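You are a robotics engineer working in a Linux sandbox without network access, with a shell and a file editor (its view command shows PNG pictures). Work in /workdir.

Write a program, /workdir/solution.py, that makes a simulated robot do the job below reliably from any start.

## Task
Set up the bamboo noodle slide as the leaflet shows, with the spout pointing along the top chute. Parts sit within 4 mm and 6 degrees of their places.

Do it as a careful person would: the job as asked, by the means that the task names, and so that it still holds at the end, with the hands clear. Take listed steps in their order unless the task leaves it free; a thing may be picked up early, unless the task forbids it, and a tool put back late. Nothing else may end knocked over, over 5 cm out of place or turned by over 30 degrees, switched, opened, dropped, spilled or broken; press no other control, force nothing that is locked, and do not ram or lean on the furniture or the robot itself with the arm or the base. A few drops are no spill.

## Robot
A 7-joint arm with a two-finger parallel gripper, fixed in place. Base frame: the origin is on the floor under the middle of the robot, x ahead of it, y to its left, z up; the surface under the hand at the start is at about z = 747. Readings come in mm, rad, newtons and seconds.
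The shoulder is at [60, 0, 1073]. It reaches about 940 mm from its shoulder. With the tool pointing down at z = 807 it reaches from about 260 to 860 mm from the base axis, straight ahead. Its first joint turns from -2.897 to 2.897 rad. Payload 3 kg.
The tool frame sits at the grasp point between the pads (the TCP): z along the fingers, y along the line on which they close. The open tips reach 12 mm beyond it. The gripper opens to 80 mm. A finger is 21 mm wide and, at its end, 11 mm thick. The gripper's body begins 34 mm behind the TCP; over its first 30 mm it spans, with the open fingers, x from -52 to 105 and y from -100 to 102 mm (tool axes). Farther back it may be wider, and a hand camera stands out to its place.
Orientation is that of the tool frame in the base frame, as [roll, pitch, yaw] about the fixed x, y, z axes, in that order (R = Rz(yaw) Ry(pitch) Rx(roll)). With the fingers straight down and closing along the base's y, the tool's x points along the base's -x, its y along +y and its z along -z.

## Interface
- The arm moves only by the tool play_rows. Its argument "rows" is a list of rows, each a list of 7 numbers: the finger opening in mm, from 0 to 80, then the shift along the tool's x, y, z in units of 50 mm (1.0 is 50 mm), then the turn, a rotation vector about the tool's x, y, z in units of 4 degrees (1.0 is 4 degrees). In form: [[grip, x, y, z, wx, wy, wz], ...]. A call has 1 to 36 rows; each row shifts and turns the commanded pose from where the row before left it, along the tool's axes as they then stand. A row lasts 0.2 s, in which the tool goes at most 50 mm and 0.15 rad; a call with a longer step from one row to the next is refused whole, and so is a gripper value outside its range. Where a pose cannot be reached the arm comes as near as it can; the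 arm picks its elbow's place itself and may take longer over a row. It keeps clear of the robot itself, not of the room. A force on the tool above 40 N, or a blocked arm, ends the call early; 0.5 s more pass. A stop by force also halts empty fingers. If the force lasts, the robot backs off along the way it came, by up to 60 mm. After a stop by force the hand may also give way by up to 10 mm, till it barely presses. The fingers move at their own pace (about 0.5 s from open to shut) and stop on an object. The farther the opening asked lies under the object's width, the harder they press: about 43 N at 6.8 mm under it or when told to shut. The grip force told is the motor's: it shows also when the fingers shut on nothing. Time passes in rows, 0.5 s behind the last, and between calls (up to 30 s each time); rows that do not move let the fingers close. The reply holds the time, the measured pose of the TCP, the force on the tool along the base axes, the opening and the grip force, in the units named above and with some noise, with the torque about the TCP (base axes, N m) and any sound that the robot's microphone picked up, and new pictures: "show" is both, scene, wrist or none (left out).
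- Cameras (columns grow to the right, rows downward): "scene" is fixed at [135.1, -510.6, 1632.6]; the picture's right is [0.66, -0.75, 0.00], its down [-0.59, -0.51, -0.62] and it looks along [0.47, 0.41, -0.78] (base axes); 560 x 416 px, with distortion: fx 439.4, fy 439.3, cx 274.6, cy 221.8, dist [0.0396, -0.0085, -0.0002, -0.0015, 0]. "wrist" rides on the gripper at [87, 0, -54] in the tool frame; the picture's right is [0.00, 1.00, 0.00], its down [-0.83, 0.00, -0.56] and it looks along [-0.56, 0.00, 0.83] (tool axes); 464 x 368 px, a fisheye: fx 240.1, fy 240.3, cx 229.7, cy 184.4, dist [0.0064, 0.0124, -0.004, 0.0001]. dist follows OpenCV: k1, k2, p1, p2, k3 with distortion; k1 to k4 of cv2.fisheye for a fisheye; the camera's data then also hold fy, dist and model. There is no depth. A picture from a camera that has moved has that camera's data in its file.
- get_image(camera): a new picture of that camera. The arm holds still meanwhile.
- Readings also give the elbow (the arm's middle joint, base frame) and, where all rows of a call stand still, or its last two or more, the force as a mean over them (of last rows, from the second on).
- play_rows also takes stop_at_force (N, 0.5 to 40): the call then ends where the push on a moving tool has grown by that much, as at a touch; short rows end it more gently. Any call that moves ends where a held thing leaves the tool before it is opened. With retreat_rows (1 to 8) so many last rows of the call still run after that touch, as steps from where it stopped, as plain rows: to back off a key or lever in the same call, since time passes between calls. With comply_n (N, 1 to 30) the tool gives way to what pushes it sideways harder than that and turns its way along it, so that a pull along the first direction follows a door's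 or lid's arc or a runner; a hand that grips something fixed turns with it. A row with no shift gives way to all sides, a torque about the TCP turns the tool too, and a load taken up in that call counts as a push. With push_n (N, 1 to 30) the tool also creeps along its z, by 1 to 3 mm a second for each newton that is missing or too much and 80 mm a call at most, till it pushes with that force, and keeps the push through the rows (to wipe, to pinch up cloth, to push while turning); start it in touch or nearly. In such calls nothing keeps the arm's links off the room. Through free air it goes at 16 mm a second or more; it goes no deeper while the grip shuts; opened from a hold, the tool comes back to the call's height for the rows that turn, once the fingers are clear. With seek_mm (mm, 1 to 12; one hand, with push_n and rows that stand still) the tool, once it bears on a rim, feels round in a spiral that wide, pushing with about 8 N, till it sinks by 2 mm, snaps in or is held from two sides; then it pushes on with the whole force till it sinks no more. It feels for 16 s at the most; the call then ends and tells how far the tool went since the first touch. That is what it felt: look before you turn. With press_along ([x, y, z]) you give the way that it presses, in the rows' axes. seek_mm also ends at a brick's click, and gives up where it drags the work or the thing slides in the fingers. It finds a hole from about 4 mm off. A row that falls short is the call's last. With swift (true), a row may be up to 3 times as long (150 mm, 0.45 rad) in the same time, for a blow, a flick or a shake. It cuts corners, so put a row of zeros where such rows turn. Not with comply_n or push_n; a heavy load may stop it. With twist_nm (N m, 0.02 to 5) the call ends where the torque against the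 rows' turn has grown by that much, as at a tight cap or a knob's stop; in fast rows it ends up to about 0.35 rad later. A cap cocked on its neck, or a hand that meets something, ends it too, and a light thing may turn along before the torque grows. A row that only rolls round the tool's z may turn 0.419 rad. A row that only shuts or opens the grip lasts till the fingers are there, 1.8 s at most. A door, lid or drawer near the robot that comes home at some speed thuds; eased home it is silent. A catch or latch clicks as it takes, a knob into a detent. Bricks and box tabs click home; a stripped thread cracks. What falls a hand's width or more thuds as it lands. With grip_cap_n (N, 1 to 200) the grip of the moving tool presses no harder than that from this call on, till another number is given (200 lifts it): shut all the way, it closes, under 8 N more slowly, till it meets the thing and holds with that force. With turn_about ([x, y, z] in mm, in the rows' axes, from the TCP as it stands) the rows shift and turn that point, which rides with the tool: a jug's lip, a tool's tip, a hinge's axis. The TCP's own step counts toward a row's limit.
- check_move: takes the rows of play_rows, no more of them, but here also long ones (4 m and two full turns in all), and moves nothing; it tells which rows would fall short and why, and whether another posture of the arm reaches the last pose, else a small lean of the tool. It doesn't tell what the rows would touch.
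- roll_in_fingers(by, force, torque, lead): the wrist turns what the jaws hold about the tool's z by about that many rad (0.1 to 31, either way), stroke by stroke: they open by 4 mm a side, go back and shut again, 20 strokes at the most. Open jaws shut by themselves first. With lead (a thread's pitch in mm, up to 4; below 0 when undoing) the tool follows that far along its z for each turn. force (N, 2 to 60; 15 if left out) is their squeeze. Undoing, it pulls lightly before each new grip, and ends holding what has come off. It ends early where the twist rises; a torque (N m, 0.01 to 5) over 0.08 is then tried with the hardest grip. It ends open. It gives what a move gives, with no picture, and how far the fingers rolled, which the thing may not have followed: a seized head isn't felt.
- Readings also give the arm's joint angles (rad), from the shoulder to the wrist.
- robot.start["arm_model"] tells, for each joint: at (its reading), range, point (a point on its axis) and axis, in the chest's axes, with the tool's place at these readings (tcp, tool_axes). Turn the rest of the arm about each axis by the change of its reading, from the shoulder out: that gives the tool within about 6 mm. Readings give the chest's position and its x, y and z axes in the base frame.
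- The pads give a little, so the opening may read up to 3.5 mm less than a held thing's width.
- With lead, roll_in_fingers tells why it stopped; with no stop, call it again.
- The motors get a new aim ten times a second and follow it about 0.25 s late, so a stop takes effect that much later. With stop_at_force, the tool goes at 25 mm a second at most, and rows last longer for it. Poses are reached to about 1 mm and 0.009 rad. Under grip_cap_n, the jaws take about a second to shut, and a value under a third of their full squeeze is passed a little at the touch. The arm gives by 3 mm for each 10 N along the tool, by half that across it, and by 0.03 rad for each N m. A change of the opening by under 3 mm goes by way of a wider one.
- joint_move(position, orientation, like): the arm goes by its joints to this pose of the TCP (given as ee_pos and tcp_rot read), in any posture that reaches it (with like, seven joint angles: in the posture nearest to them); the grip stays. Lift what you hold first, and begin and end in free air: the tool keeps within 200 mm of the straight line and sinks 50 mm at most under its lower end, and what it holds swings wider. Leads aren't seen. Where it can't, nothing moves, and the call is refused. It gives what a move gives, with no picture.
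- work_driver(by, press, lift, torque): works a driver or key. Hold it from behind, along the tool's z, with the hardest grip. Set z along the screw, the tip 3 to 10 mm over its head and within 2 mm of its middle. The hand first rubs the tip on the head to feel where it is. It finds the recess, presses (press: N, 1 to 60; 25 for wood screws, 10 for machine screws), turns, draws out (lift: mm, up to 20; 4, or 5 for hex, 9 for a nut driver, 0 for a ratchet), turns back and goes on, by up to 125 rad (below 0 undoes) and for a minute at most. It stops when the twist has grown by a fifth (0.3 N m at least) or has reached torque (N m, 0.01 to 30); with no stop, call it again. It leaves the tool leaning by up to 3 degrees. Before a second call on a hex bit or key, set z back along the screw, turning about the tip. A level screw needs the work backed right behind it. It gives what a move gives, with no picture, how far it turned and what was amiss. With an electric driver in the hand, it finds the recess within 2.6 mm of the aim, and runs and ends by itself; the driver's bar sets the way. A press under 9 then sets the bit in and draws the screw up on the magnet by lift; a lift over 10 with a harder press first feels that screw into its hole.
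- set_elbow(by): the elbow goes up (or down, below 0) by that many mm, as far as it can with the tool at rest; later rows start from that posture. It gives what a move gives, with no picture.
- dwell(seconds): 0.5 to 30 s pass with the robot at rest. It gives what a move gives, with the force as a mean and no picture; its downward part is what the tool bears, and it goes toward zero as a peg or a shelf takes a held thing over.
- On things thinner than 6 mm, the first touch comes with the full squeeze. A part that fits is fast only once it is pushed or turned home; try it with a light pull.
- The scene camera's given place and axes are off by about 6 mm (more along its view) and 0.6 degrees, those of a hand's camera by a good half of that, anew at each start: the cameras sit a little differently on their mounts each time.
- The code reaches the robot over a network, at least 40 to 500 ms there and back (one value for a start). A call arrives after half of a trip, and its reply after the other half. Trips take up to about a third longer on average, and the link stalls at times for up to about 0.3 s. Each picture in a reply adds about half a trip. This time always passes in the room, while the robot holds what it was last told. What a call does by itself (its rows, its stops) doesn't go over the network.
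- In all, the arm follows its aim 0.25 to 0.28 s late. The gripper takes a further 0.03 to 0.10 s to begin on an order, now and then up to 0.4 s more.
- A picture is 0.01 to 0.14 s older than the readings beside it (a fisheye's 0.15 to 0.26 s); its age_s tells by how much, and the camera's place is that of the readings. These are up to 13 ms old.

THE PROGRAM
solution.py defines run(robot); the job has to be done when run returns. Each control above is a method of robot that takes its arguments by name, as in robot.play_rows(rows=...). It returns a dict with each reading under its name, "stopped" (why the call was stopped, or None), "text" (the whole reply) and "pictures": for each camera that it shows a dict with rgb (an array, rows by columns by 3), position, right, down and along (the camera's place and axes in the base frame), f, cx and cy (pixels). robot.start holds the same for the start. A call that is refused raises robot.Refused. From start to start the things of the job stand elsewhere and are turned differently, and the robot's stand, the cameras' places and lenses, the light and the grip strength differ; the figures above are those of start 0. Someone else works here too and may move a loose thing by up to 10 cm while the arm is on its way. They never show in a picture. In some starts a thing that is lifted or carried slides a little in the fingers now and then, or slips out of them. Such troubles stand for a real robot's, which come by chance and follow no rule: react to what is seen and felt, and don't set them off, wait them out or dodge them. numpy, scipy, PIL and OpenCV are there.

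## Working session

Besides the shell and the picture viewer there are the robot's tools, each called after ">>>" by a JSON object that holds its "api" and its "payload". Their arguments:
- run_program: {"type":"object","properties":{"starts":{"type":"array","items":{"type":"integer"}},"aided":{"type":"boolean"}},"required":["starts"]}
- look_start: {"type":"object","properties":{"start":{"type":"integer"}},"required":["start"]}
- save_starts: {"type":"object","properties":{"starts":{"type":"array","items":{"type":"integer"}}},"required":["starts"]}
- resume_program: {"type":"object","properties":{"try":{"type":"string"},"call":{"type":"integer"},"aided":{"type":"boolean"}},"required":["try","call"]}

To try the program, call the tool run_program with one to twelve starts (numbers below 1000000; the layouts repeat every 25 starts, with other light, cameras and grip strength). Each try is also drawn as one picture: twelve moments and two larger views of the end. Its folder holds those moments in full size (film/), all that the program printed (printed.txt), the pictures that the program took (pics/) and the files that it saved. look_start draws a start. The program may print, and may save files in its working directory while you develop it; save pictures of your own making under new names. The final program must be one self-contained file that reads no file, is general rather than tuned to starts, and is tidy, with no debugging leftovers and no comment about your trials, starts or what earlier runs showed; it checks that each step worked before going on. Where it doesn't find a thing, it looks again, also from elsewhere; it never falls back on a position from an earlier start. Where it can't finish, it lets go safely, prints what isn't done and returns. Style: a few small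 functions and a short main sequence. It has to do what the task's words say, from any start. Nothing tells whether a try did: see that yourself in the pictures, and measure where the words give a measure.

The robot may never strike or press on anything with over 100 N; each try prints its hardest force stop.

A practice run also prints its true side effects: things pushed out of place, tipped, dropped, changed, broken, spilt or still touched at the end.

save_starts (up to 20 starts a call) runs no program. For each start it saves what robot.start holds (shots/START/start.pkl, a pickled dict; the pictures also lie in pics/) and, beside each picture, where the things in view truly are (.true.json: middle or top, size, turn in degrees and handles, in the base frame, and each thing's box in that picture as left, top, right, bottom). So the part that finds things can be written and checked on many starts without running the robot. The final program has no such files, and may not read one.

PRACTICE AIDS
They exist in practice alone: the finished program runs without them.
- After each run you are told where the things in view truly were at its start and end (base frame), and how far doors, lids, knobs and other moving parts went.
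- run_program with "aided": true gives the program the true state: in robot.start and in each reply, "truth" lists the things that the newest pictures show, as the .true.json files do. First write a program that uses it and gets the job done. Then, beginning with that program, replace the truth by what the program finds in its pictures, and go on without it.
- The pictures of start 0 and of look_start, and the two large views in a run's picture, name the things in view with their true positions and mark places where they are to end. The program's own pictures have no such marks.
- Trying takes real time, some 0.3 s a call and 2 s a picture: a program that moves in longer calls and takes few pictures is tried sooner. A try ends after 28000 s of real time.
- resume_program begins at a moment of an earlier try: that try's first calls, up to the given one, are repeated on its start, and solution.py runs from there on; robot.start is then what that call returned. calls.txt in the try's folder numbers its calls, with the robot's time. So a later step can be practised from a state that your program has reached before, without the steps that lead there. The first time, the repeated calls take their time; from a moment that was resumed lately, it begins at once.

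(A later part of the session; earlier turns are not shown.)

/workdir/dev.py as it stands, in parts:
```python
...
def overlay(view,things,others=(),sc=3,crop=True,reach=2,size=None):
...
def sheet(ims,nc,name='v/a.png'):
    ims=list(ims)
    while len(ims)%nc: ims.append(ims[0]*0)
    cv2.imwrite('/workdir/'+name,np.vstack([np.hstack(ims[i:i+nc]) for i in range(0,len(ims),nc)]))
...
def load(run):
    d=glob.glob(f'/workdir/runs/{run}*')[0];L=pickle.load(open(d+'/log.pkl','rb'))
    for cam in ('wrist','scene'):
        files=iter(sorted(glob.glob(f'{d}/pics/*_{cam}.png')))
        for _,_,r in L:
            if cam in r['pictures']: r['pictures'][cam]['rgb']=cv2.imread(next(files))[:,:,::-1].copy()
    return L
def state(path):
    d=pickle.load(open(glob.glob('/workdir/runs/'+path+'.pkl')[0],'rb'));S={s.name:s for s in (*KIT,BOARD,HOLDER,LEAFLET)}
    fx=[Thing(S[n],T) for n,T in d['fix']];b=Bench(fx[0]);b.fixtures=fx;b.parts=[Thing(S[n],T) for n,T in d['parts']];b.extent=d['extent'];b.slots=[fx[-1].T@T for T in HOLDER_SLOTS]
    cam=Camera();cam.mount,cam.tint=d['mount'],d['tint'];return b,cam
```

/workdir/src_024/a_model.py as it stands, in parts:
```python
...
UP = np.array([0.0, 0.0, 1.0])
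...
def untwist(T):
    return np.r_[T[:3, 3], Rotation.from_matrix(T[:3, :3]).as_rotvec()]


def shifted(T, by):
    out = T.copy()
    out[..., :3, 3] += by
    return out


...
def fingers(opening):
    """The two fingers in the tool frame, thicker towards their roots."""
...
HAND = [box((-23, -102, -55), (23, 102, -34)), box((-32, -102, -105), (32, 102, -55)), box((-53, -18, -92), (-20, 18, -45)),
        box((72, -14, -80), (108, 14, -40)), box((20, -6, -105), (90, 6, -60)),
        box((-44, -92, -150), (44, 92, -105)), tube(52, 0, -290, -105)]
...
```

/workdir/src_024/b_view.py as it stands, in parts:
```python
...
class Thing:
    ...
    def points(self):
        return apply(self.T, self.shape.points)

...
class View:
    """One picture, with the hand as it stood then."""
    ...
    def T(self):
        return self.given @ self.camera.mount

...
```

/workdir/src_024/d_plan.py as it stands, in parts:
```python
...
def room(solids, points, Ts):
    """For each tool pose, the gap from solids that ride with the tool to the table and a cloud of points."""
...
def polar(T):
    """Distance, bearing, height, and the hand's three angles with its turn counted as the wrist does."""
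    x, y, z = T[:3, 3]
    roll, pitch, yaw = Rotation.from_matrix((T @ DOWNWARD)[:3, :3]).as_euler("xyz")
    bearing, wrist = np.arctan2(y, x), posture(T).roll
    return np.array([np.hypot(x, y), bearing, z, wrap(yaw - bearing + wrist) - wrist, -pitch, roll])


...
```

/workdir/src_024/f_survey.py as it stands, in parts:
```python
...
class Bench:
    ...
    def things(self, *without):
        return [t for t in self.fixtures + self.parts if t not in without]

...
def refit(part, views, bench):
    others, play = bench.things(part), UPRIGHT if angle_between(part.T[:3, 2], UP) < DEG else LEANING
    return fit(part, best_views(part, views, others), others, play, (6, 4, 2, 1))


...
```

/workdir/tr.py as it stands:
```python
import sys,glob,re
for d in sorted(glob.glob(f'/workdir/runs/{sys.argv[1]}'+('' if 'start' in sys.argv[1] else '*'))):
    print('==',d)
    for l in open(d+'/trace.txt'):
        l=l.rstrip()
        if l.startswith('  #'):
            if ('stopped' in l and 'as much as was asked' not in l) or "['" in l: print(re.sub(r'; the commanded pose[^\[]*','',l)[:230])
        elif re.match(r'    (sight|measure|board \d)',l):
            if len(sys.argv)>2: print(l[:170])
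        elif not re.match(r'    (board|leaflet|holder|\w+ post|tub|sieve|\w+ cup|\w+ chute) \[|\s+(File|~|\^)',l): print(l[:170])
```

>>> {"api": "run_program", "payload": {"starts": [161,105,122,101,107,111,153,114,148]}}

```text
start 161: the program ran to its end; ended at 656 s after 272 calls; force stops 0; side effects: none; picture: runs/028_start161/film.png
truly, at the start (base frame, mm): socket board middle [317.0, 389.0, 760.0], turned -45.0 degrees; shortest bamboo post middle [360.0, 789.0, 782.0], turned 176.0 degrees; shortest bamboo post middle [522.0, 566.0, 782.0], turned -168.0 degrees; short bamboo post middle [450.0, 520.0, 809.0], turned -49.0 degrees; short bamboo post middle [560.0, 393.0, 809.0], turned -49.0 degrees; tall bamboo post middle [339.0, 646.0, 832.0], turned -49.0 degrees; tall bamboo post middle [486.0, 477.0, 832.0], turned -49.0 degrees; tallest bamboo post middle [413.0, 562.0, 857.0], turned -49.0 degrees; long bamboo chute middle [153.0, 609.0, 777.0], turned 46.0 degrees; short bamboo chute middle [87.0, 655.0, 776.0], turned -139.0 degrees; long bamboo chute middle [77.0, 843.0, 777.0], turned -108.0 degrees; bamboo dipping cup middle [649.0, -32.0, 774.0], turned -16.0 degrees; bamboo dipping cup middle [653.0, 116.0, 774.0], turned -104.0 degrees; bamboo spout cup middle [744.0, 205.0, 786.0], turned 98.0 degrees; small cedar tub middle [506.0, 164.0, 772.0], turned 14.0 degrees; woven noodle sieve middle [655.0, 344.0, 768.0], turned -45.0 degrees
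truly, at the end (base frame, mm): socket board middle [317.0, 389.0, 760.0], turned -45.0 degrees; short bamboo post middle [465.0, 333.0, 813.0], turned -99.0 degrees; short bamboo post middle [409.0, 276.0, 813.0], turned -19.0 degrees; tall bamboo post middle [412.0, 400.0, 836.0], turned -70.0 degrees; tall bamboo post middle [326.0, 484.0, 836.0], turned -49.0 degrees; tallest bamboo post middle [248.0, 562.0, 861.0], turned -26.0 degrees; long bamboo chute middle [370.0, 443.0, 935.0], turned -45.0 degrees; short bamboo chute middle [438.0, 304.0, 888.0], turned -135.0 degrees; long bamboo chute middle [297.0, 312.0, 843.0], turned 135.0 degrees; bamboo dipping cup middle [360.0, 349.0, 782.0], turned 64.0 degrees; bamboo dipping cup middle [304.0, 406.0, 782.0], turned -88.0 degrees; bamboo spout cup middle [262.0, 549.0, 994.0], turned -45.0 degrees; small cedar tub middle [190.0, 438.0, 780.0], turned 65.0 degrees; woven noodle sieve middle [190.0, 438.0, 798.0], turned 14.0 degrees; post holder middle [450.0, 520.0, 757.0], turned -49.0 degrees
Trying again: the dipping cup isn't where it was
Trying again: stopped in row 15: the held thing left the tool; the commanded pose is now the measured one
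The slide is set up.
cpu 90

start 105: the program ran to its end; ended at 675 s after 268 calls; force stops 0; side effects: none; picture: runs/028_start105/film.png
truly, at the start (base frame, mm): socket board middle [251.0, 416.0, 760.0], turned -42.0 degrees; shortest bamboo post middle [347.0, 726.0, 782.0], turned -105.0 degrees; shortest bamboo post middle [717.0, 212.0, 782.0], turned 65.0 degrees; short bamboo post middle [413.0, 547.0, 809.0], turned -44.0 degrees; short bamboo post middle [533.0, 430.0, 809.0], turned -44.0 degrees; tall bamboo post middle [293.0, 665.0, 832.0], turned -44.0 degrees; tall bamboo post middle [453.0, 508.0, 832.0], turned -44.0 degrees; tallest bamboo post middle [373.0, 586.0, 857.0], turned -44.0 degrees; long bamboo chute middle [98.0, 610.0, 777.0], turned 45.0 degrees; short bamboo chute middle [-6.0, 655.0, 776.0], turned -129.0 degrees; long bamboo chute middle [-68.0, 757.0, 777.0], turned -138.0 degrees; bamboo dipping cup middle [620.0, 158.0, 774.0], turned 117.0 degrees; bamboo dipping cup middle [670.0, 336.0, 774.0], turned 43.0 degrees; bamboo spout cup middle [584.0, 49.0, 786.0], turned -6.0 degrees; small cedar tub middle [428.0, 144.0, 772.0], turned -67.0 degrees; woven noodle sieve middle [552.0, 280.0, 768.0], turned -36.0 degrees
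truly, at the end (base frame, mm): socket board middle [251.0, 416.0, 760.0], turned -42.0 degrees; short bamboo post middle [402.0, 366.0, 813.0], turned -84.0 degrees; short bamboo post middle [348.0, 307.0, 813.0], turned -4.0 degrees; tall bamboo post middle [346.0, 431.0, 836.0], turned -55.0 degrees; tall bamboo post middle [257.0, 512.0, 836.0], turned -24.0 degrees; tallest bamboo post middle [176.0, 586.0, 861.0], turned -24.0 degrees; long bamboo chute middle [302.0, 472.0, 935.0], turned -42.0 degrees; short bamboo chute middle [375.0, 337.0, 888.0], turned -132.0 degrees; long bamboo chute middle [233.0, 338.0, 843.0], turned 138.0 degrees; bamboo dipping cup middle [298.0, 377.0, 782.0], turned 177.0 degrees; bamboo dipping cup middle [239.0, 431.0, 782.0], turned 38.0 degrees; bamboo spout cup middle [190.0, 573.0, 994.0], turned -42.0 degrees; small cedar tub middle [122.0, 459.0, 780.0], turned -11.0 degrees; woven noodle sieve middle [121.0, 458.0, 798.0], turned 12.0 degrees; post holder middle [413.0, 547.0, 757.0], turned -44.0 degrees
Trying again: stopped in row 7: the held thing left the tool; the commanded pose is now the measured one
Trying again: stopped in row 1: the held thing left the tool; the commanded pose is now the measured one
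The slide is set up.
cpu 87

start 122: the program ran to its end; ended at 796 s after 282 calls; force stops 0; side effects: none; picture: runs/028_start122/film.png
truly, at the start (base frame, mm): socket board middle [392.0, 404.0, 760.0], turned -42.0 degrees; shortest bamboo post middle [350.0, 759.0, 782.0], turned -148.0 degrees; shortest bamboo post middle [543.0, 647.0, 782.0], turned -163.0 degrees; short bamboo post middle [522.0, 531.0, 809.0], turned -48.0 degrees; short bamboo post middle [635.0, 407.0, 809.0], turned -48.0 degrees; tall bamboo post middle [408.0, 655.0, 832.0], turned -48.0 degrees; tall bamboo post middle [559.0, 489.0, 832.0], turned -48.0 degrees; tallest bamboo post middle [484.0, 572.0, 857.0], turned -48.0 degrees; long bamboo chute middle [224.0, 602.0, 777.0], turned 43.0 degrees; short bamboo chute middle [75.0, 803.0, 776.0], turned -128.0 degrees; long bamboo chute middle [133.0, 686.0, 777.0], turned -142.0 degrees; bamboo dipping cup middle [888.0, 123.0, 774.0], turned -70.0 degrees; bamboo dipping cup middle [706.0, -46.0, 774.0], turned 88.0 degrees; bamboo spout cup middle [797.0, 82.0, 786.0], turned 152.0 degrees; small cedar tub middle [604.0, 211.0, 772.0], turned -147.0 degrees; woven noodle sieve middle [749.0, 302.0, 768.0], turned 171.0 degrees
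truly, at the end (base frame, mm): socket board middle [392.0, 404.0, 760.0], turned -42.0 degrees; shortest bamboo post middle [419.0, 285.0, 790.0], turned -43.0 degrees; short bamboo post middle [544.0, 355.0, 813.0], turned -177.0 degrees; short bamboo post middle [489.0, 295.0, 813.0], turned -19.0 degrees; tall bamboo post middle [399.0, 499.0, 836.0], turned -47.0 degrees; tall bamboo post middle [487.0, 419.0, 836.0], turned -46.0 degrees; tallest bamboo post middle [317.0, 574.0, 861.0], turned -34.0 degrees; long bamboo chute middle [444.0, 459.0, 935.0], turned -43.0 degrees; short bamboo chute middle [517.0, 325.0, 888.0], turned -132.0 degrees; long bamboo chute middle [375.0, 326.0, 843.0], turned 138.0 degrees; bamboo dipping cup middle [440.0, 365.0, 782.0], turned 150.0 degrees; bamboo dipping cup middle [381.0, 419.0, 782.0], turned 118.0 degrees; bamboo spout cup middle [331.0, 561.0, 994.0], turned -42.0 degrees; small cedar tub middle [264.0, 448.0, 780.0], turned -106.0 degrees; woven noodle sieve middle [264.0, 447.0, 798.0], turned -150.0 degrees; post holder middle [522.0, 530.0, 757.0], turned -48.0 degrees
Trying again: stopped in row 10: the held thing left the tool; the commanded pose is now the measured one
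The slide is set up.
cpu 96

start 101: the program ran to its end; ended at 738 s after 283 calls; force stops 0; side effects: none; picture: runs/028_start101/film.png
truly, at the start (base frame, mm): socket board middle [384.0, 407.0, 760.0], turned -47.0 degrees; shortest bamboo post middle [547.0, 712.0, 782.0], turned 79.0 degrees; shortest bamboo post middle [536.0, 616.0, 782.0], turned -128.0 degrees; short bamboo post middle [516.0, 535.0, 809.0], turned -42.0 degrees; short bamboo post middle [640.0, 421.0, 809.0], turned -42.0 degrees; tall bamboo post middle [392.0, 648.0, 832.0], turned -42.0 degrees; tall bamboo post middle [557.0, 497.0, 832.0], turned -42.0 degrees; tallest bamboo post middle [475.0, 572.0, 857.0], turned -42.0 degrees; long bamboo chute middle [239.0, 623.0, 777.0], turned 43.0 degrees; short bamboo chute middle [182.0, 668.0, 776.0], turned -136.0 degrees; long bamboo chute middle [143.0, 734.0, 777.0], turned 43.0 degrees; bamboo dipping cup middle [629.0, 16.0, 774.0], turned -43.0 degrees; bamboo dipping cup middle [823.0, 149.0, 774.0], turned 23.0 degrees; bamboo spout cup middle [716.0, 64.0, 786.0], turned -12.0 degrees; small cedar tub middle [593.0, 199.0, 772.0], turned -40.0 degrees; woven noodle sieve middle [710.0, 297.0, 768.0], turned -117.0 degrees
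truly, at the end (base frame, mm): socket board middle [384.0, 407.0, 760.0], turned -47.0 degrees; short bamboo post middle [530.0, 345.0, 813.0], turned 169.0 degrees; short bamboo post middle [471.0, 291.0, 813.0], turned -22.0 degrees; tall bamboo post middle [397.0, 502.0, 836.0], turned -41.0 degrees; tall bamboo post middle [480.0, 414.0, 836.0], turned -40.0 degrees; tallest bamboo post middle [322.0, 582.0, 861.0], turned -30.0 degrees; long bamboo chute middle [439.0, 457.0, 935.0], turned -47.0 degrees; short bamboo chute middle [501.0, 317.0, 888.0], turned -137.0 degrees; long bamboo chute middle [359.0, 330.0, 843.0], turned 133.0 degrees; bamboo dipping cup middle [427.0, 364.0, 782.0], turned 27.0 degrees; bamboo dipping cup middle [372.0, 423.0, 782.0], turned 34.0 degrees; bamboo spout cup middle [335.0, 568.0, 994.0], turned -47.0 degrees; small cedar tub middle [259.0, 461.0, 780.0], turned 10.0 degrees; woven noodle sieve middle [259.0, 460.0, 798.0], turned -77.0 degrees; post holder middle [516.0, 535.0, 757.0], turned -42.0 degrees
Trying again: stopped in row 3: the force on the tool changed by as much as was asked; the commanded pose now lies on the row's line, as far along as the tool got
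The slide is set up.
cpu 89

start 107: the program ran to its end; ended at 802 s after 293 calls; force stops 0; side effects: none; picture: runs/028_start107/film.png
truly, at the start (base frame, mm): socket board middle [370.0, 456.0, 760.0], turned -47.0 degrees; shortest bamboo post middle [580.0, 671.0, 782.0], turned 98.0 degrees; shortest bamboo post middle [483.0, 678.0, 782.0], turned 105.0 degrees; short bamboo post middle [496.0, 567.0, 809.0], turned -45.0 degrees; short bamboo post middle [615.0, 448.0, 809.0], turned -45.0 degrees; tall bamboo post middle [378.0, 686.0, 832.0], turned -45.0 degrees; tall bamboo post middle [536.0, 527.0, 832.0], turned -45.0 degrees; tallest bamboo post middle [457.0, 607.0, 857.0], turned -45.0 degrees; long bamboo chute middle [200.0, 646.0, 777.0], turned 48.0 degrees; short bamboo chute middle [141.0, 700.0, 776.0], turned -137.0 degrees; long bamboo chute middle [39.0, 797.0, 777.0], turned -168.0 degrees; bamboo dipping cup middle [662.0, 136.0, 774.0], turned 139.0 degrees; bamboo dipping cup middle [741.0, 118.0, 774.0], turned -134.0 degrees; bamboo spout cup middle [803.0, 200.0, 786.0], turned -47.0 degrees; small cedar tub middle [519.0, 173.0, 772.0], turned 73.0 degrees; woven noodle sieve middle [638.0, 282.0, 768.0], turned 17.0 degrees
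truly, at the end (base frame, mm): socket board middle [370.0, 456.0, 760.0], turned -47.0 degrees; shortest bamboo post middle [386.0, 335.0, 790.0], turned -53.0 degrees; shortest bamboo post middle [305.0, 423.0, 790.0], turned 95.0 degrees; short bamboo post middle [516.0, 394.0, 813.0], turned 175.0 degrees; short bamboo post middle [457.0, 340.0, 813.0], turned -5.0 degrees; tall bamboo post middle [384.0, 551.0, 836.0], turned -42.0 degrees; tall bamboo post middle [465.0, 464.0, 836.0], turned -42.0 degrees; tallest bamboo post middle [309.0, 632.0, 861.0], turned -32.0 degrees; long bamboo chute middle [425.0, 507.0, 935.0], turned -47.0 degrees; short bamboo chute middle [487.0, 367.0, 888.0], turned -137.0 degrees; long bamboo chute middle [346.0, 380.0, 843.0], turned 133.0 degrees; bamboo dipping cup middle [412.0, 413.0, 782.0], turned -160.0 degrees; bamboo dipping cup middle [359.0, 472.0, 782.0], turned -123.0 degrees; bamboo spout cup middle [322.0, 618.0, 994.0], turned -47.0 degrees; small cedar tub middle [245.0, 510.0, 780.0], turned 123.0 degrees; woven noodle sieve middle [246.0, 510.0, 798.0], turned 58.0 degrees
Trying again: stopped in row 14: the force on the tool changed by as much as was asked; the commanded pose now lies on the row's line, as far along as the tool got
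The slide is set up.
cpu 130

start 111: the program ran to its end; ended at 652 s after 251 calls; force stops 0; side effects: none; picture: runs/028_start111/film.png
truly, at the start (base frame, mm): socket board middle [317.0, 389.0, 760.0], turned -45.0 degrees; shortest bamboo post middle [360.0, 789.0, 782.0], turned 176.0 degrees; shortest bamboo post middle [522.0, 566.0, 782.0], turned -168.0 degrees; short bamboo post middle [450.0, 520.0, 809.0], turned -49.0 degrees; short bamboo post middle [560.0, 393.0, 809.0], turned -49.0 degrees; tall bamboo post middle [339.0, 646.0, 832.0], turned -49.0 degrees; tall bamboo post middle [486.0, 477.0, 832.0], turned -49.0 degrees; tallest bamboo post middle [413.0, 562.0, 857.0], turned -49.0 degrees; long bamboo chute middle [153.0, 609.0, 777.0], turned 46.0 degrees; short bamboo chute middle [87.0, 655.0, 776.0], turned -139.0 degrees; long bamboo chute middle [77.0, 843.0, 777.0], turned -108.0 degrees; bamboo dipping cup middle [649.0, -32.0, 774.0], turned -16.0 degrees; bamboo dipping cup middle [653.0, 116.0, 774.0], turned -104.0 degrees; bamboo spout cup middle [744.0, 205.0, 786.0], turned 98.0 degrees; small cedar tub middle [506.0, 164.0, 772.0], turned 14.0 degrees; woven noodle sieve middle [655.0, 344.0, 768.0], turned -45.0 degrees
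truly, at the end (base frame, mm): socket board middle [317.0, 389.0, 760.0], turned -45.0 degrees; shortest bamboo post middle [253.0, 353.0, 790.0], turned -24.0 degrees; shortest bamboo post middle [339.0, 269.0, 790.0], turned 171.0 degrees; short bamboo post middle [465.0, 333.0, 813.0], turned -99.0 degrees; short bamboo post middle [409.0, 276.0, 813.0], turned -19.0 degrees; tall bamboo post middle [327.0, 485.0, 836.0], turned -50.0 degrees; tall bamboo post middle [412.0, 400.0, 836.0], turned -50.0 degrees; tallest bamboo post middle [248.0, 562.0, 861.0], turned -29.0 degrees; long bamboo chute middle [370.0, 442.0, 935.0], turned -45.0 degrees; short bamboo chute middle [436.0, 304.0, 888.0], turned -135.0 degrees; long bamboo chute middle [296.0, 312.0, 843.0], turned 135.0 degrees; bamboo dipping cup middle [361.0, 348.0, 782.0], turned 64.0 degrees; bamboo dipping cup middle [305.0, 404.0, 782.0], turned -66.0 degrees; bamboo spout cup middle [262.0, 549.0, 994.0], turned -44.0 degrees; small cedar tub middle [190.0, 437.0, 780.0], turned 65.0 degrees; woven noodle sieve middle [190.0, 436.0, 798.0], turned 14.0 degrees
The slide is set up.
cpu 114

start 153: the program ran to its end; ended at 735 s after 272 calls; force stops 0; side effects: none; picture: runs/028_start153/film.png
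truly, at the start (base frame, mm): socket board middle [559.0, 165.0, 760.0], turned -88.0 degrees; shortest bamboo post middle [748.0, 382.0, 782.0], turned -16.0 degrees; shortest bamboo post middle [776.0, -125.0, 782.0], turned -43.0 degrees; short bamboo post middle [742.0, 136.0, 809.0], turned -94.0 degrees; short bamboo post middle [729.0, -32.0, 809.0], turned -94.0 degrees; tall bamboo post middle [755.0, 303.0, 832.0], turned -94.0 degrees; tall bamboo post middle [738.0, 80.0, 832.0], turned -94.0 degrees; tallest bamboo post middle [747.0, 191.0, 857.0], turned -94.0 degrees; long bamboo chute middle [563.0, 435.0, 777.0], turned -2.0 degrees; short bamboo chute middle [632.0, 657.0, 776.0], turned -27.0 degrees; long bamboo chute middle [650.0, 547.0, 777.0], turned 179.0 degrees; bamboo dipping cup middle [532.0, -283.0, 774.0], turned -152.0 degrees; bamboo dipping cup middle [455.0, -267.0, 774.0], turned 83.0 degrees; bamboo spout cup middle [699.0, -367.0, 786.0], turned -96.0 degrees; small cedar tub middle [486.0, -138.0, 772.0], turned -60.0 degrees; woven noodle sieve middle [671.0, -164.0, 768.0], turned -100.0 degrees
truly, at the end (base frame, mm): socket board middle [559.0, 165.0, 760.0], turned -88.0 degrees; shortest bamboo post middle [494.0, 61.0, 790.0], turned -166.0 degrees; shortest bamboo post middle [489.0, 181.0, 790.0], turned 27.0 degrees; short bamboo post middle [630.0, 22.0, 813.0], turned 135.0 degrees; short bamboo post middle [550.0, 19.0, 813.0], turned -125.0 degrees; tall bamboo post middle [632.0, 228.0, 836.0], turned -94.0 degrees; tall bamboo post middle [637.0, 108.0, 836.0], turned -86.0 degrees; tallest bamboo post middle [627.0, 337.0, 861.0], turned -75.0 degrees; long bamboo chute middle [634.0, 167.0, 935.0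], turned -88.0 degrees; short bamboo chute middle [590.0, 21.0, 888.0], turned -178.0 degrees; long bamboo chute middle [492.0, 121.0, 843.0], turned 92.0 degrees; bamboo dipping cup middle [564.0, 104.0, 782.0], turned -92.0 degrees; bamboo dipping cup middle [561.0, 184.0, 782.0], turned 103.0 degrees; bamboo spout cup middle [628.0, 319.0, 994.0], turned -87.0 degrees; small cedar tub middle [500.0, 287.0, 780.0], turned -8.0 degrees; woven noodle sieve middle [500.0, 286.0, 798.0], turned -58.0 degrees
The slide is set up.
cpu 94

start 114: the program ran to its end; ended at 667 s after 267 calls; force stops 0; side effects: none; picture: runs/028_start114/film.png
truly, at the start (base frame, mm): socket board middle [384.0, 445.0, 760.0], turned -47.0 degrees; shortest bamboo post middle [548.0, 614.0, 782.0], turned -155.0 degrees; shortest bamboo post middle [732.0, 385.0, 782.0], turned 64.0 degrees; short bamboo post middle [496.0, 567.0, 809.0], turned -45.0 degrees; short bamboo post middle [615.0, 448.0, 809.0], turned -45.0 degrees; tall bamboo post middle [378.0, 686.0, 832.0], turned -45.0 degrees; tall bamboo post middle [536.0, 527.0, 832.0], turned -45.0 degrees; tallest bamboo post middle [457.0, 607.0, 857.0], turned -45.0 degrees; long bamboo chute middle [198.0, 641.0, 777.0], turned 51.0 degrees; short bamboo chute middle [135.0, 717.0, 776.0], turned -138.0 degrees; long bamboo chute middle [76.0, 827.0, 777.0], turned 47.0 degrees; bamboo dipping cup middle [836.0, 201.0, 774.0], turned 97.0 degrees; bamboo dipping cup middle [634.0, 1.0, 774.0], turned 67.0 degrees; bamboo spout cup middle [690.0, 86.0, 786.0], turned 36.0 degrees; small cedar tub middle [543.0, 177.0, 772.0], turned 153.0 degrees; woven noodle sieve middle [657.0, 290.0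, 768.0], turned 19.0 degrees
truly, at the end (base frame, mm): socket board middle [384.0, 445.0, 760.0], turned -47.0 degrees; shortest bamboo post middle [401.0, 323.0, 790.0], turned -165.0 degrees; shortest bamboo post middle [319.0, 411.0, 790.0], turned 125.0 degrees; short bamboo post middle [530.0, 383.0, 813.0], turned -85.0 degrees; short bamboo post middle [472.0, 329.0, 813.0], turned -45.0 degrees; tall bamboo post middle [479.0, 452.0, 836.0], turned -65.0 degrees; tall bamboo post middle [397.0, 540.0, 836.0], turned -34.0 degrees; tallest bamboo post middle [322.0, 621.0, 861.0], turned -35.0 degrees; long bamboo chute middle [439.0, 495.0, 935.0], turned -47.0 degrees; short bamboo chute middle [500.0, 356.0, 888.0], turned -137.0 degrees; long bamboo chute middle [360.0, 368.0, 843.0], turned 133.0 degrees; bamboo dipping cup middle [372.0, 460.0, 782.0], turned -173.0 degrees; bamboo dipping cup middle [427.0, 402.0, 782.0], turned 117.0 degrees; bamboo spout cup middle [335.0, 606.0, 994.0], turned -46.0 degrees; small cedar tub middle [259.0, 499.0, 780.0], turned -156.0 degrees; woven noodle sieve middle [259.0, 499.0, 798.0], turned 60.0 degrees
The slide is set up.
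cpu 97

start 148: the program ran to its end; ended at 638 s after 258 calls; force stops 0; side effects: none; picture: runs/028_start148/film.png
truly, at the start (base frame, mm): socket board middle [556.0, 78.0, 760.0], turned -89.0 degrees; shortest bamboo post middle [857.0, 212.0, 782.0], turned 25.0 degrees; shortest bamboo post middle [752.0, -133.0, 782.0], turned 79.0 degrees; short bamboo post middle [752.0, 103.0, 809.0], turned -91.0 degrees; short bamboo post middle [748.0, -64.0, 809.0], turned -91.0 degrees; tall bamboo post middle [756.0, 271.0, 832.0], turned -91.0 degrees; tall bamboo post middle [751.0, 48.0, 832.0], turned -91.0 degrees; tallest bamboo post middle [753.0, 159.0, 857.0], turned -91.0 degrees; long bamboo chute middle [709.0, 363.0, 777.0], turned 7.0 degrees; short bamboo chute middle [653.0, 623.0, 776.0], turned -170.0 degrees; long bamboo chute middle [647.0, 473.0, 777.0], turned 5.0 degrees; bamboo dipping cup middle [477.0, -312.0, 774.0], turned -85.0 degrees; bamboo dipping cup middle [669.0, -356.0, 774.0], turned -91.0 degrees; bamboo spout cup middle [530.0, -395.0, 786.0], turned -174.0 degrees; small cedar tub middle [494.0, -206.0, 772.0], turned 78.0 degrees; woven noodle sieve middle [688.0, -237.0, 768.0], turned -74.0 degrees
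truly, at the end (base frame, mm): socket board middle [556.0, 78.0, 760.0], turned -89.0 degrees; short bamboo post middle [624.0, -65.0, 813.0], turned -152.0 degrees; short bamboo post middle [544.0, -67.0, 813.0], turned -62.0 degrees; tall bamboo post middle [632.0, 19.0, 836.0], turned -112.0 degrees; tall bamboo post middle [630.0, 140.0, 836.0], turned -62.0 degrees; tallest bamboo post middle [628.0, 250.0, 861.0], turned -81.0 degrees; long bamboo chute middle [632.0, 79.0, 935.0], turned -89.0 degrees; short bamboo chute middle [584.0, -67.0, 888.0], turned -179.0 degrees; long bamboo chute middle [487.0, 38.0, 843.0], turned 91.0 degrees; bamboo dipping cup middle [560.0, 18.0, 782.0], turned -15.0 degrees; bamboo dipping cup middle [558.0, 98.0, 782.0], turned -81.0 degrees; bamboo spout cup middle [629.0, 231.0, 994.0], turned -88.0 degrees; small cedar tub middle [500.0, 201.0, 780.0], turned 131.0 degrees; woven noodle sieve middle [500.0, 201.0, 798.0], turned -28.0 degrees; post holder middle [752.0, 103.0, 757.0], turned -91.0 degrees
The slide is set up.
cpu 68
```

```bash
cd /workdir; for s in 101 107; do grep -B9 -A12 "^MISHAP" runs/028_start$s/trace.txt | cut -c1-150; echo; done; for s in 161 105 122; do python tr.py 028_start$s | grep -v "insert True" | cut -c1-130 | grep -B2 -A2 -E "MISHAP" | grep -v MISHAP; done; grep -c "insert False" runs/028*/trace.txt | tr '\n' ' '
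```

```text
    board 0.94/187 [ 0.3 -0.  -0.   0.2  0.1  0.1] 
    sight 0.92/314 
CARRY #210 short chute [-328   32    0] to [-440   40    0] gap 17 pick [150.  -0.] place [-45.  -0.] cost 9.1
  #211 n19  [184.4 667.9 961.8] F [0.2 0.1 0.7] w 57.9   
  #212 n6  [185.1 668.1 849.4] F [-0.8  0.1 -0.1] w 57.9 pic112  
    sight 0.86/212 
  #213 n3  [185.5 668.1 821.4] F [-0.4  0.1  0.8] w 57.9 pic113  
    sight 0.87/216 
  #214 n9 {'stop_at_force': 8} [184.6 668.6 818.4] F [-0.2  0.9  1.7] w 57.7 pic114 stopped in row 3: the force on the tool changed by as much as was 
MISHAP stopped in row 3: the force on the tool changed by as much as was asked; the commanded pose now lies on the row's line, as far along as the too
  #215 n24  [ 111.2  678.5 1045.6] F [ 0.3  0.5 -0.6] w 79.4   
  #216 n3  [ 112.2  678.7 1046.9] F [0.  0.2 1. ] w 79.4 pic115  
  #217 n12  [ 272.5  683.1 1047.3] F [ 0.9  0.2 -0.6] w 79.4   
  #218 n3  [ 272.4  683.1 1047.3] F [ 1.3  0.8 -0.5] w 79.4 pic116  
  #219 n17  [ 242.5  712.  1047.6] F [0.4 0.6 0.1] w 79.4   
  #220 n3  [ 242.5  711.9 1047.6] F [-0.3  0.1  0.2] w 79.4 pic117  
  #221 n9  [ 434.1  571.8 1048.3] F [-0.8  0.1  0. ] w 79.4   
  #222 n3  [ 434.4  571.9 1047.3] F [ 0.   0.4 -0.1] w 79.4 pic118  
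  #223 n8  [ 601.5  440.7 1046.8] F [-0.9  0.   0. ] w 79.4   
  #224 n3  [ 602.2  439.9 1046.7] F [-0.1  0.1 -0.5] w 79.4 pic119  
  #225 n7  [ 556.3  438.2 1048. ] F [ 0.2 -0.3 -0.3] w 79.4   
  #226 n3  [ 556.6  438.  1048. ] F [-0.5  0.5 -0.2] w 79.4 pic120  

  #201 n3  [ -9.5 781.4 854.4] F [-0.6  0.1  0.1] w 70.1 pic106  
    sight 0.38/314 
  #202 n3  [-14.3 783.6 826.3] F [-0.8  0.  -0.4] w 70.1 pic107  
    sight 0.98/263 
  #203 n36 {'stop_at_force': 8} [ -0.9 786.8 823.4] F [-0.9  0.5  0.5] w 70.1   
  #204 n36 {'stop_at_force': 8} [ 15.3 790.8 819.3] F [-0.1 -0.3  0. ] w 70.1   
  #205 n36 {'stop_at_force': 8} [ 31.7 795.3 816.6] F [0.3 0.6 0.3] w 70.1   
  #206 n36 {'stop_at_force': 8} [ 45.1 798.3 812.8] F [0.2 0.  2.9] w 70.0   
  #207 n36 {'stop_at_force': 8} [ 49.9 800.  813.2] F [-1.2 -0.6  3.4] w 69.9  stopped in row 14: the force on the tool changed by as much as was aske
MISHAP stopped in row 14: the force on the tool changed by as much as was asked; the commanded pose now lies on the row's line, as far along as the to
  #208 n10  [  91.2  651.3 1044.8] F [0.1 0.1 0.2] w 79.9   
  #209 n3  [  87.2  651.5 1046.9] F [-0.2  0.1 -0.4] w 79.9 pic108  
  #210 n10  [ 262.1  738.5 1047.6] F [0.5 0.4 1. ] w 79.9   
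  #211 n3  [ 261.7  738.5 1047.4] F [-0.1 -0.4  0.8] w 79.9 pic109  
  #212 n17  [ 228.7  755.8 1046. ] F [-0.5  0.3 -0.7] w 79.9   
  #213 n3  [ 230.3  755.9 1046.5] F [-0.7 -0.2 -0.1] w 79.9 pic110  
  #214 n9  [ 423.7  621.3 1047.2] F [-0.2  0.7  0.2] w 79.9   
  #215 n3  [ 423.3  620.9 1046.9] F [-0.7  0.6 -0.1] w 79.9 pic111  
  #216 n8  [ 591.3  488.5 1047.3] F [-0.5  0.7  0.6] w 79.9   
  #217 n3  [ 591.2  489.6 1047. ] F [0.4 0.2 0.3] w 79.9 pic112  
  #218 n7  [ 544.4  486.5 1047.7] F [-0.3 -0.1  0.5] w 79.9   
  #219 n3  [ 544.8  486.2 1047.4] F [-0.4  0.2 -0.5] w 79.9 pic113  

CARRY #35 sieve [271 206   0] to [-125  -55   30] gap 24 pick [-18.   0.] place [ 5. -0.] cost 0.0
CARRY #49 dipping cup [431  42   0] to [-20   3   8] gap 19 pick [5. 0.] place [-28.  -0.] cost 0.0
FIND #57 dipping cup found [435 -37   0]
CARRY #57 dipping cup [435 -37   0] to [-20   3   8] gap 19 pick [ 5. -0.] place [-28.  -0.] cost 0.0
--
CARRY #182 tallest post [360   0   0] to [-170   75    8] gap 30 pick [ 0. -0.] place [ 9. -0.] cost 0.0
  #189 n22  [ 463.1  379.8 1124.3] F [-2.3  2.  -0.7] w 0.2  stopped in row 15: the held thing left the tool['heard: thud']
FIND #196 tallest post found [235  65   0]
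CARRY #196 tallest post [235  65   0] to [-170   75    8] gap 30 pick [ 3. -0.] place [ 9. -0.] cost 0.0
CARRY #48 dipping cup [363 222   0] to [-20   3   8] gap 19 pick [ 1. -0.] place [-33.  -0.] cost 0.0
  #55 n19  [582.  293.7 886.9] F [ 0.7 -0.4  0.8] w 0.1  stopped in row 7: the held thing left the tool
FIND #62 dipping cup found [366 219  -1]
CARRY #62 dipping cup [366 219  -1] to [-20   3   8] gap 19 pick [ 4. -0.] place [-33.  -0.] cost 0.0
--
CARRY #208 short chute [-350    5    0] to [145  25 112] gap 28 pick [-39.  -0.] place [ 6. -0.] cost 0.0
  #215 n24  [ -7.6 656.2 827.2] F [-0.6 -0.8  3.6] w 0.0  stopped in row 1: the held thing left the tool
FIND #222 short chute found [-336   12   -1]
CARRY #222 short chute [-336   12   -1] to [145  25 112] gap 27 pick [-43.  -0.] place [ 6. -0.] cost 0.0
CARRY #220 short chute [-503   82    0] to [145  25 112] gap 30 pick [-33.  12.] place [16. 12.] cost 0.6
  #227 n29  [ 110.   791.  1037.9] F [ 2.9 -1.   2.4] w 0.0  stopped in row 10: the held thing left the tool['heard: thud']
FIND #234 short chute found [-546   78   -1]
CARRY #234 short chute [-546   78   -1] to [145  25 112] gap 28 pick [-41.  24.] place [16. 24.] cost 2.5
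runs/028_start101/trace.txt:0 runs/028_start105/trace.txt:0 runs/028_start107/trace.txt:0 runs/028_start111/trace.txt:0 runs/028_start114/trace.txt:0 runs/028_start122/trace.txt:0 runs/028_start148/trace.txt:0 runs/028_start153/trace.txt:0 runs/028_start161/trace.txt:0 
```

```bash
cd /workdir && cat > t51.py <<'E'
from dev import *
L=load('028_start101');b,cam=state('028_start101/state210');ims=[]
for k in (212,213,214):
    v=View(L[k][2],'wrist',cam);ims.append(overlay(v,[t for t in b.parts if t.shape in CHUTES],b.things(),sc=2,crop=False,size=(600,480),reach=2))
    for t in b.parts:
        if t.shape in CHUTES and t.T[2,3]<760:
            f=refit(t,[v],b);print(k,t.shape.name,round(f.support,2),f.count,untwist(inv(t.T)@f.thing.T)*[1,1,1,57,57,57],'finger gap',room(fingers(58),f.thing.points(),[v.tool,shifted(v.tool,-UP*15)]))
    print([ (t.shape.name,room(HAND,t.points(),[v.tool]).round()) for t in b.things() if room(HAND,t.points(),[v.tool])<29],L[k][2]['moment'],np.degrees(polar(v.tool)[3:]))
sheet(ims,3)
E
python t51.py; grep -A3 "^CARRY #2[23]" runs/028_start101/trace.txt | grep -E "CARRY" ; grep "chute \[" runs/028_start101/trace.txt | head -3
```

```text
212 long chute 1.02 227 [-1.07 -0.71 -1.13  0.    0.   -0.08] finger gap [30. 30.]
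212 short chute 0.86 212 [-0.29  0.23 -0.6  -0.   -0.   -0.04] finger gap [30. 16.]
[] [-0.01, -0.05, -0.03] [149.89  -0.    13.9 ]
213 long chute 1.02 195 [-1.12 -1.42 -1.25  0.    0.    0.01] finger gap [20.98  7.47]
213 short chute 0.87 216 [-0.17  0.95 -0.98 -0.   -0.    0.06] finger gap [3.84 2.2 ]
[] [-0.01, -0.04, 0.0] [149.41   0.11  13.9 ]
214 long chute 1.01 190 [-1.42 -1.04 -0.95  0.    0.    0.06] finger gap [17.9   6.17]
214 short chute 0.86 216 [-0.07  0.27 -0.8  -0.   -0.    0.13] finger gap [1.71 3.29]
[] [0.08, 0.06, -0.02] [149.32  -0.    13.78]
CARRY #22 tub [295  11   0] to [-125  -55    8] gap 27 pick [-0. -0.] place [7. 0.] cost 0.0
CARRY #236 short chute [-333   32   -1] to [145  25 112] gap 21 pick [-30.  -0.] place [11. -0.] cost 3.0
    long chute [-256.7   41.4   -0. ] 90
    long chute [-403.2   46.3   -0. ] 90
    short chute [-328.2   32.2   -0. ] -89
```

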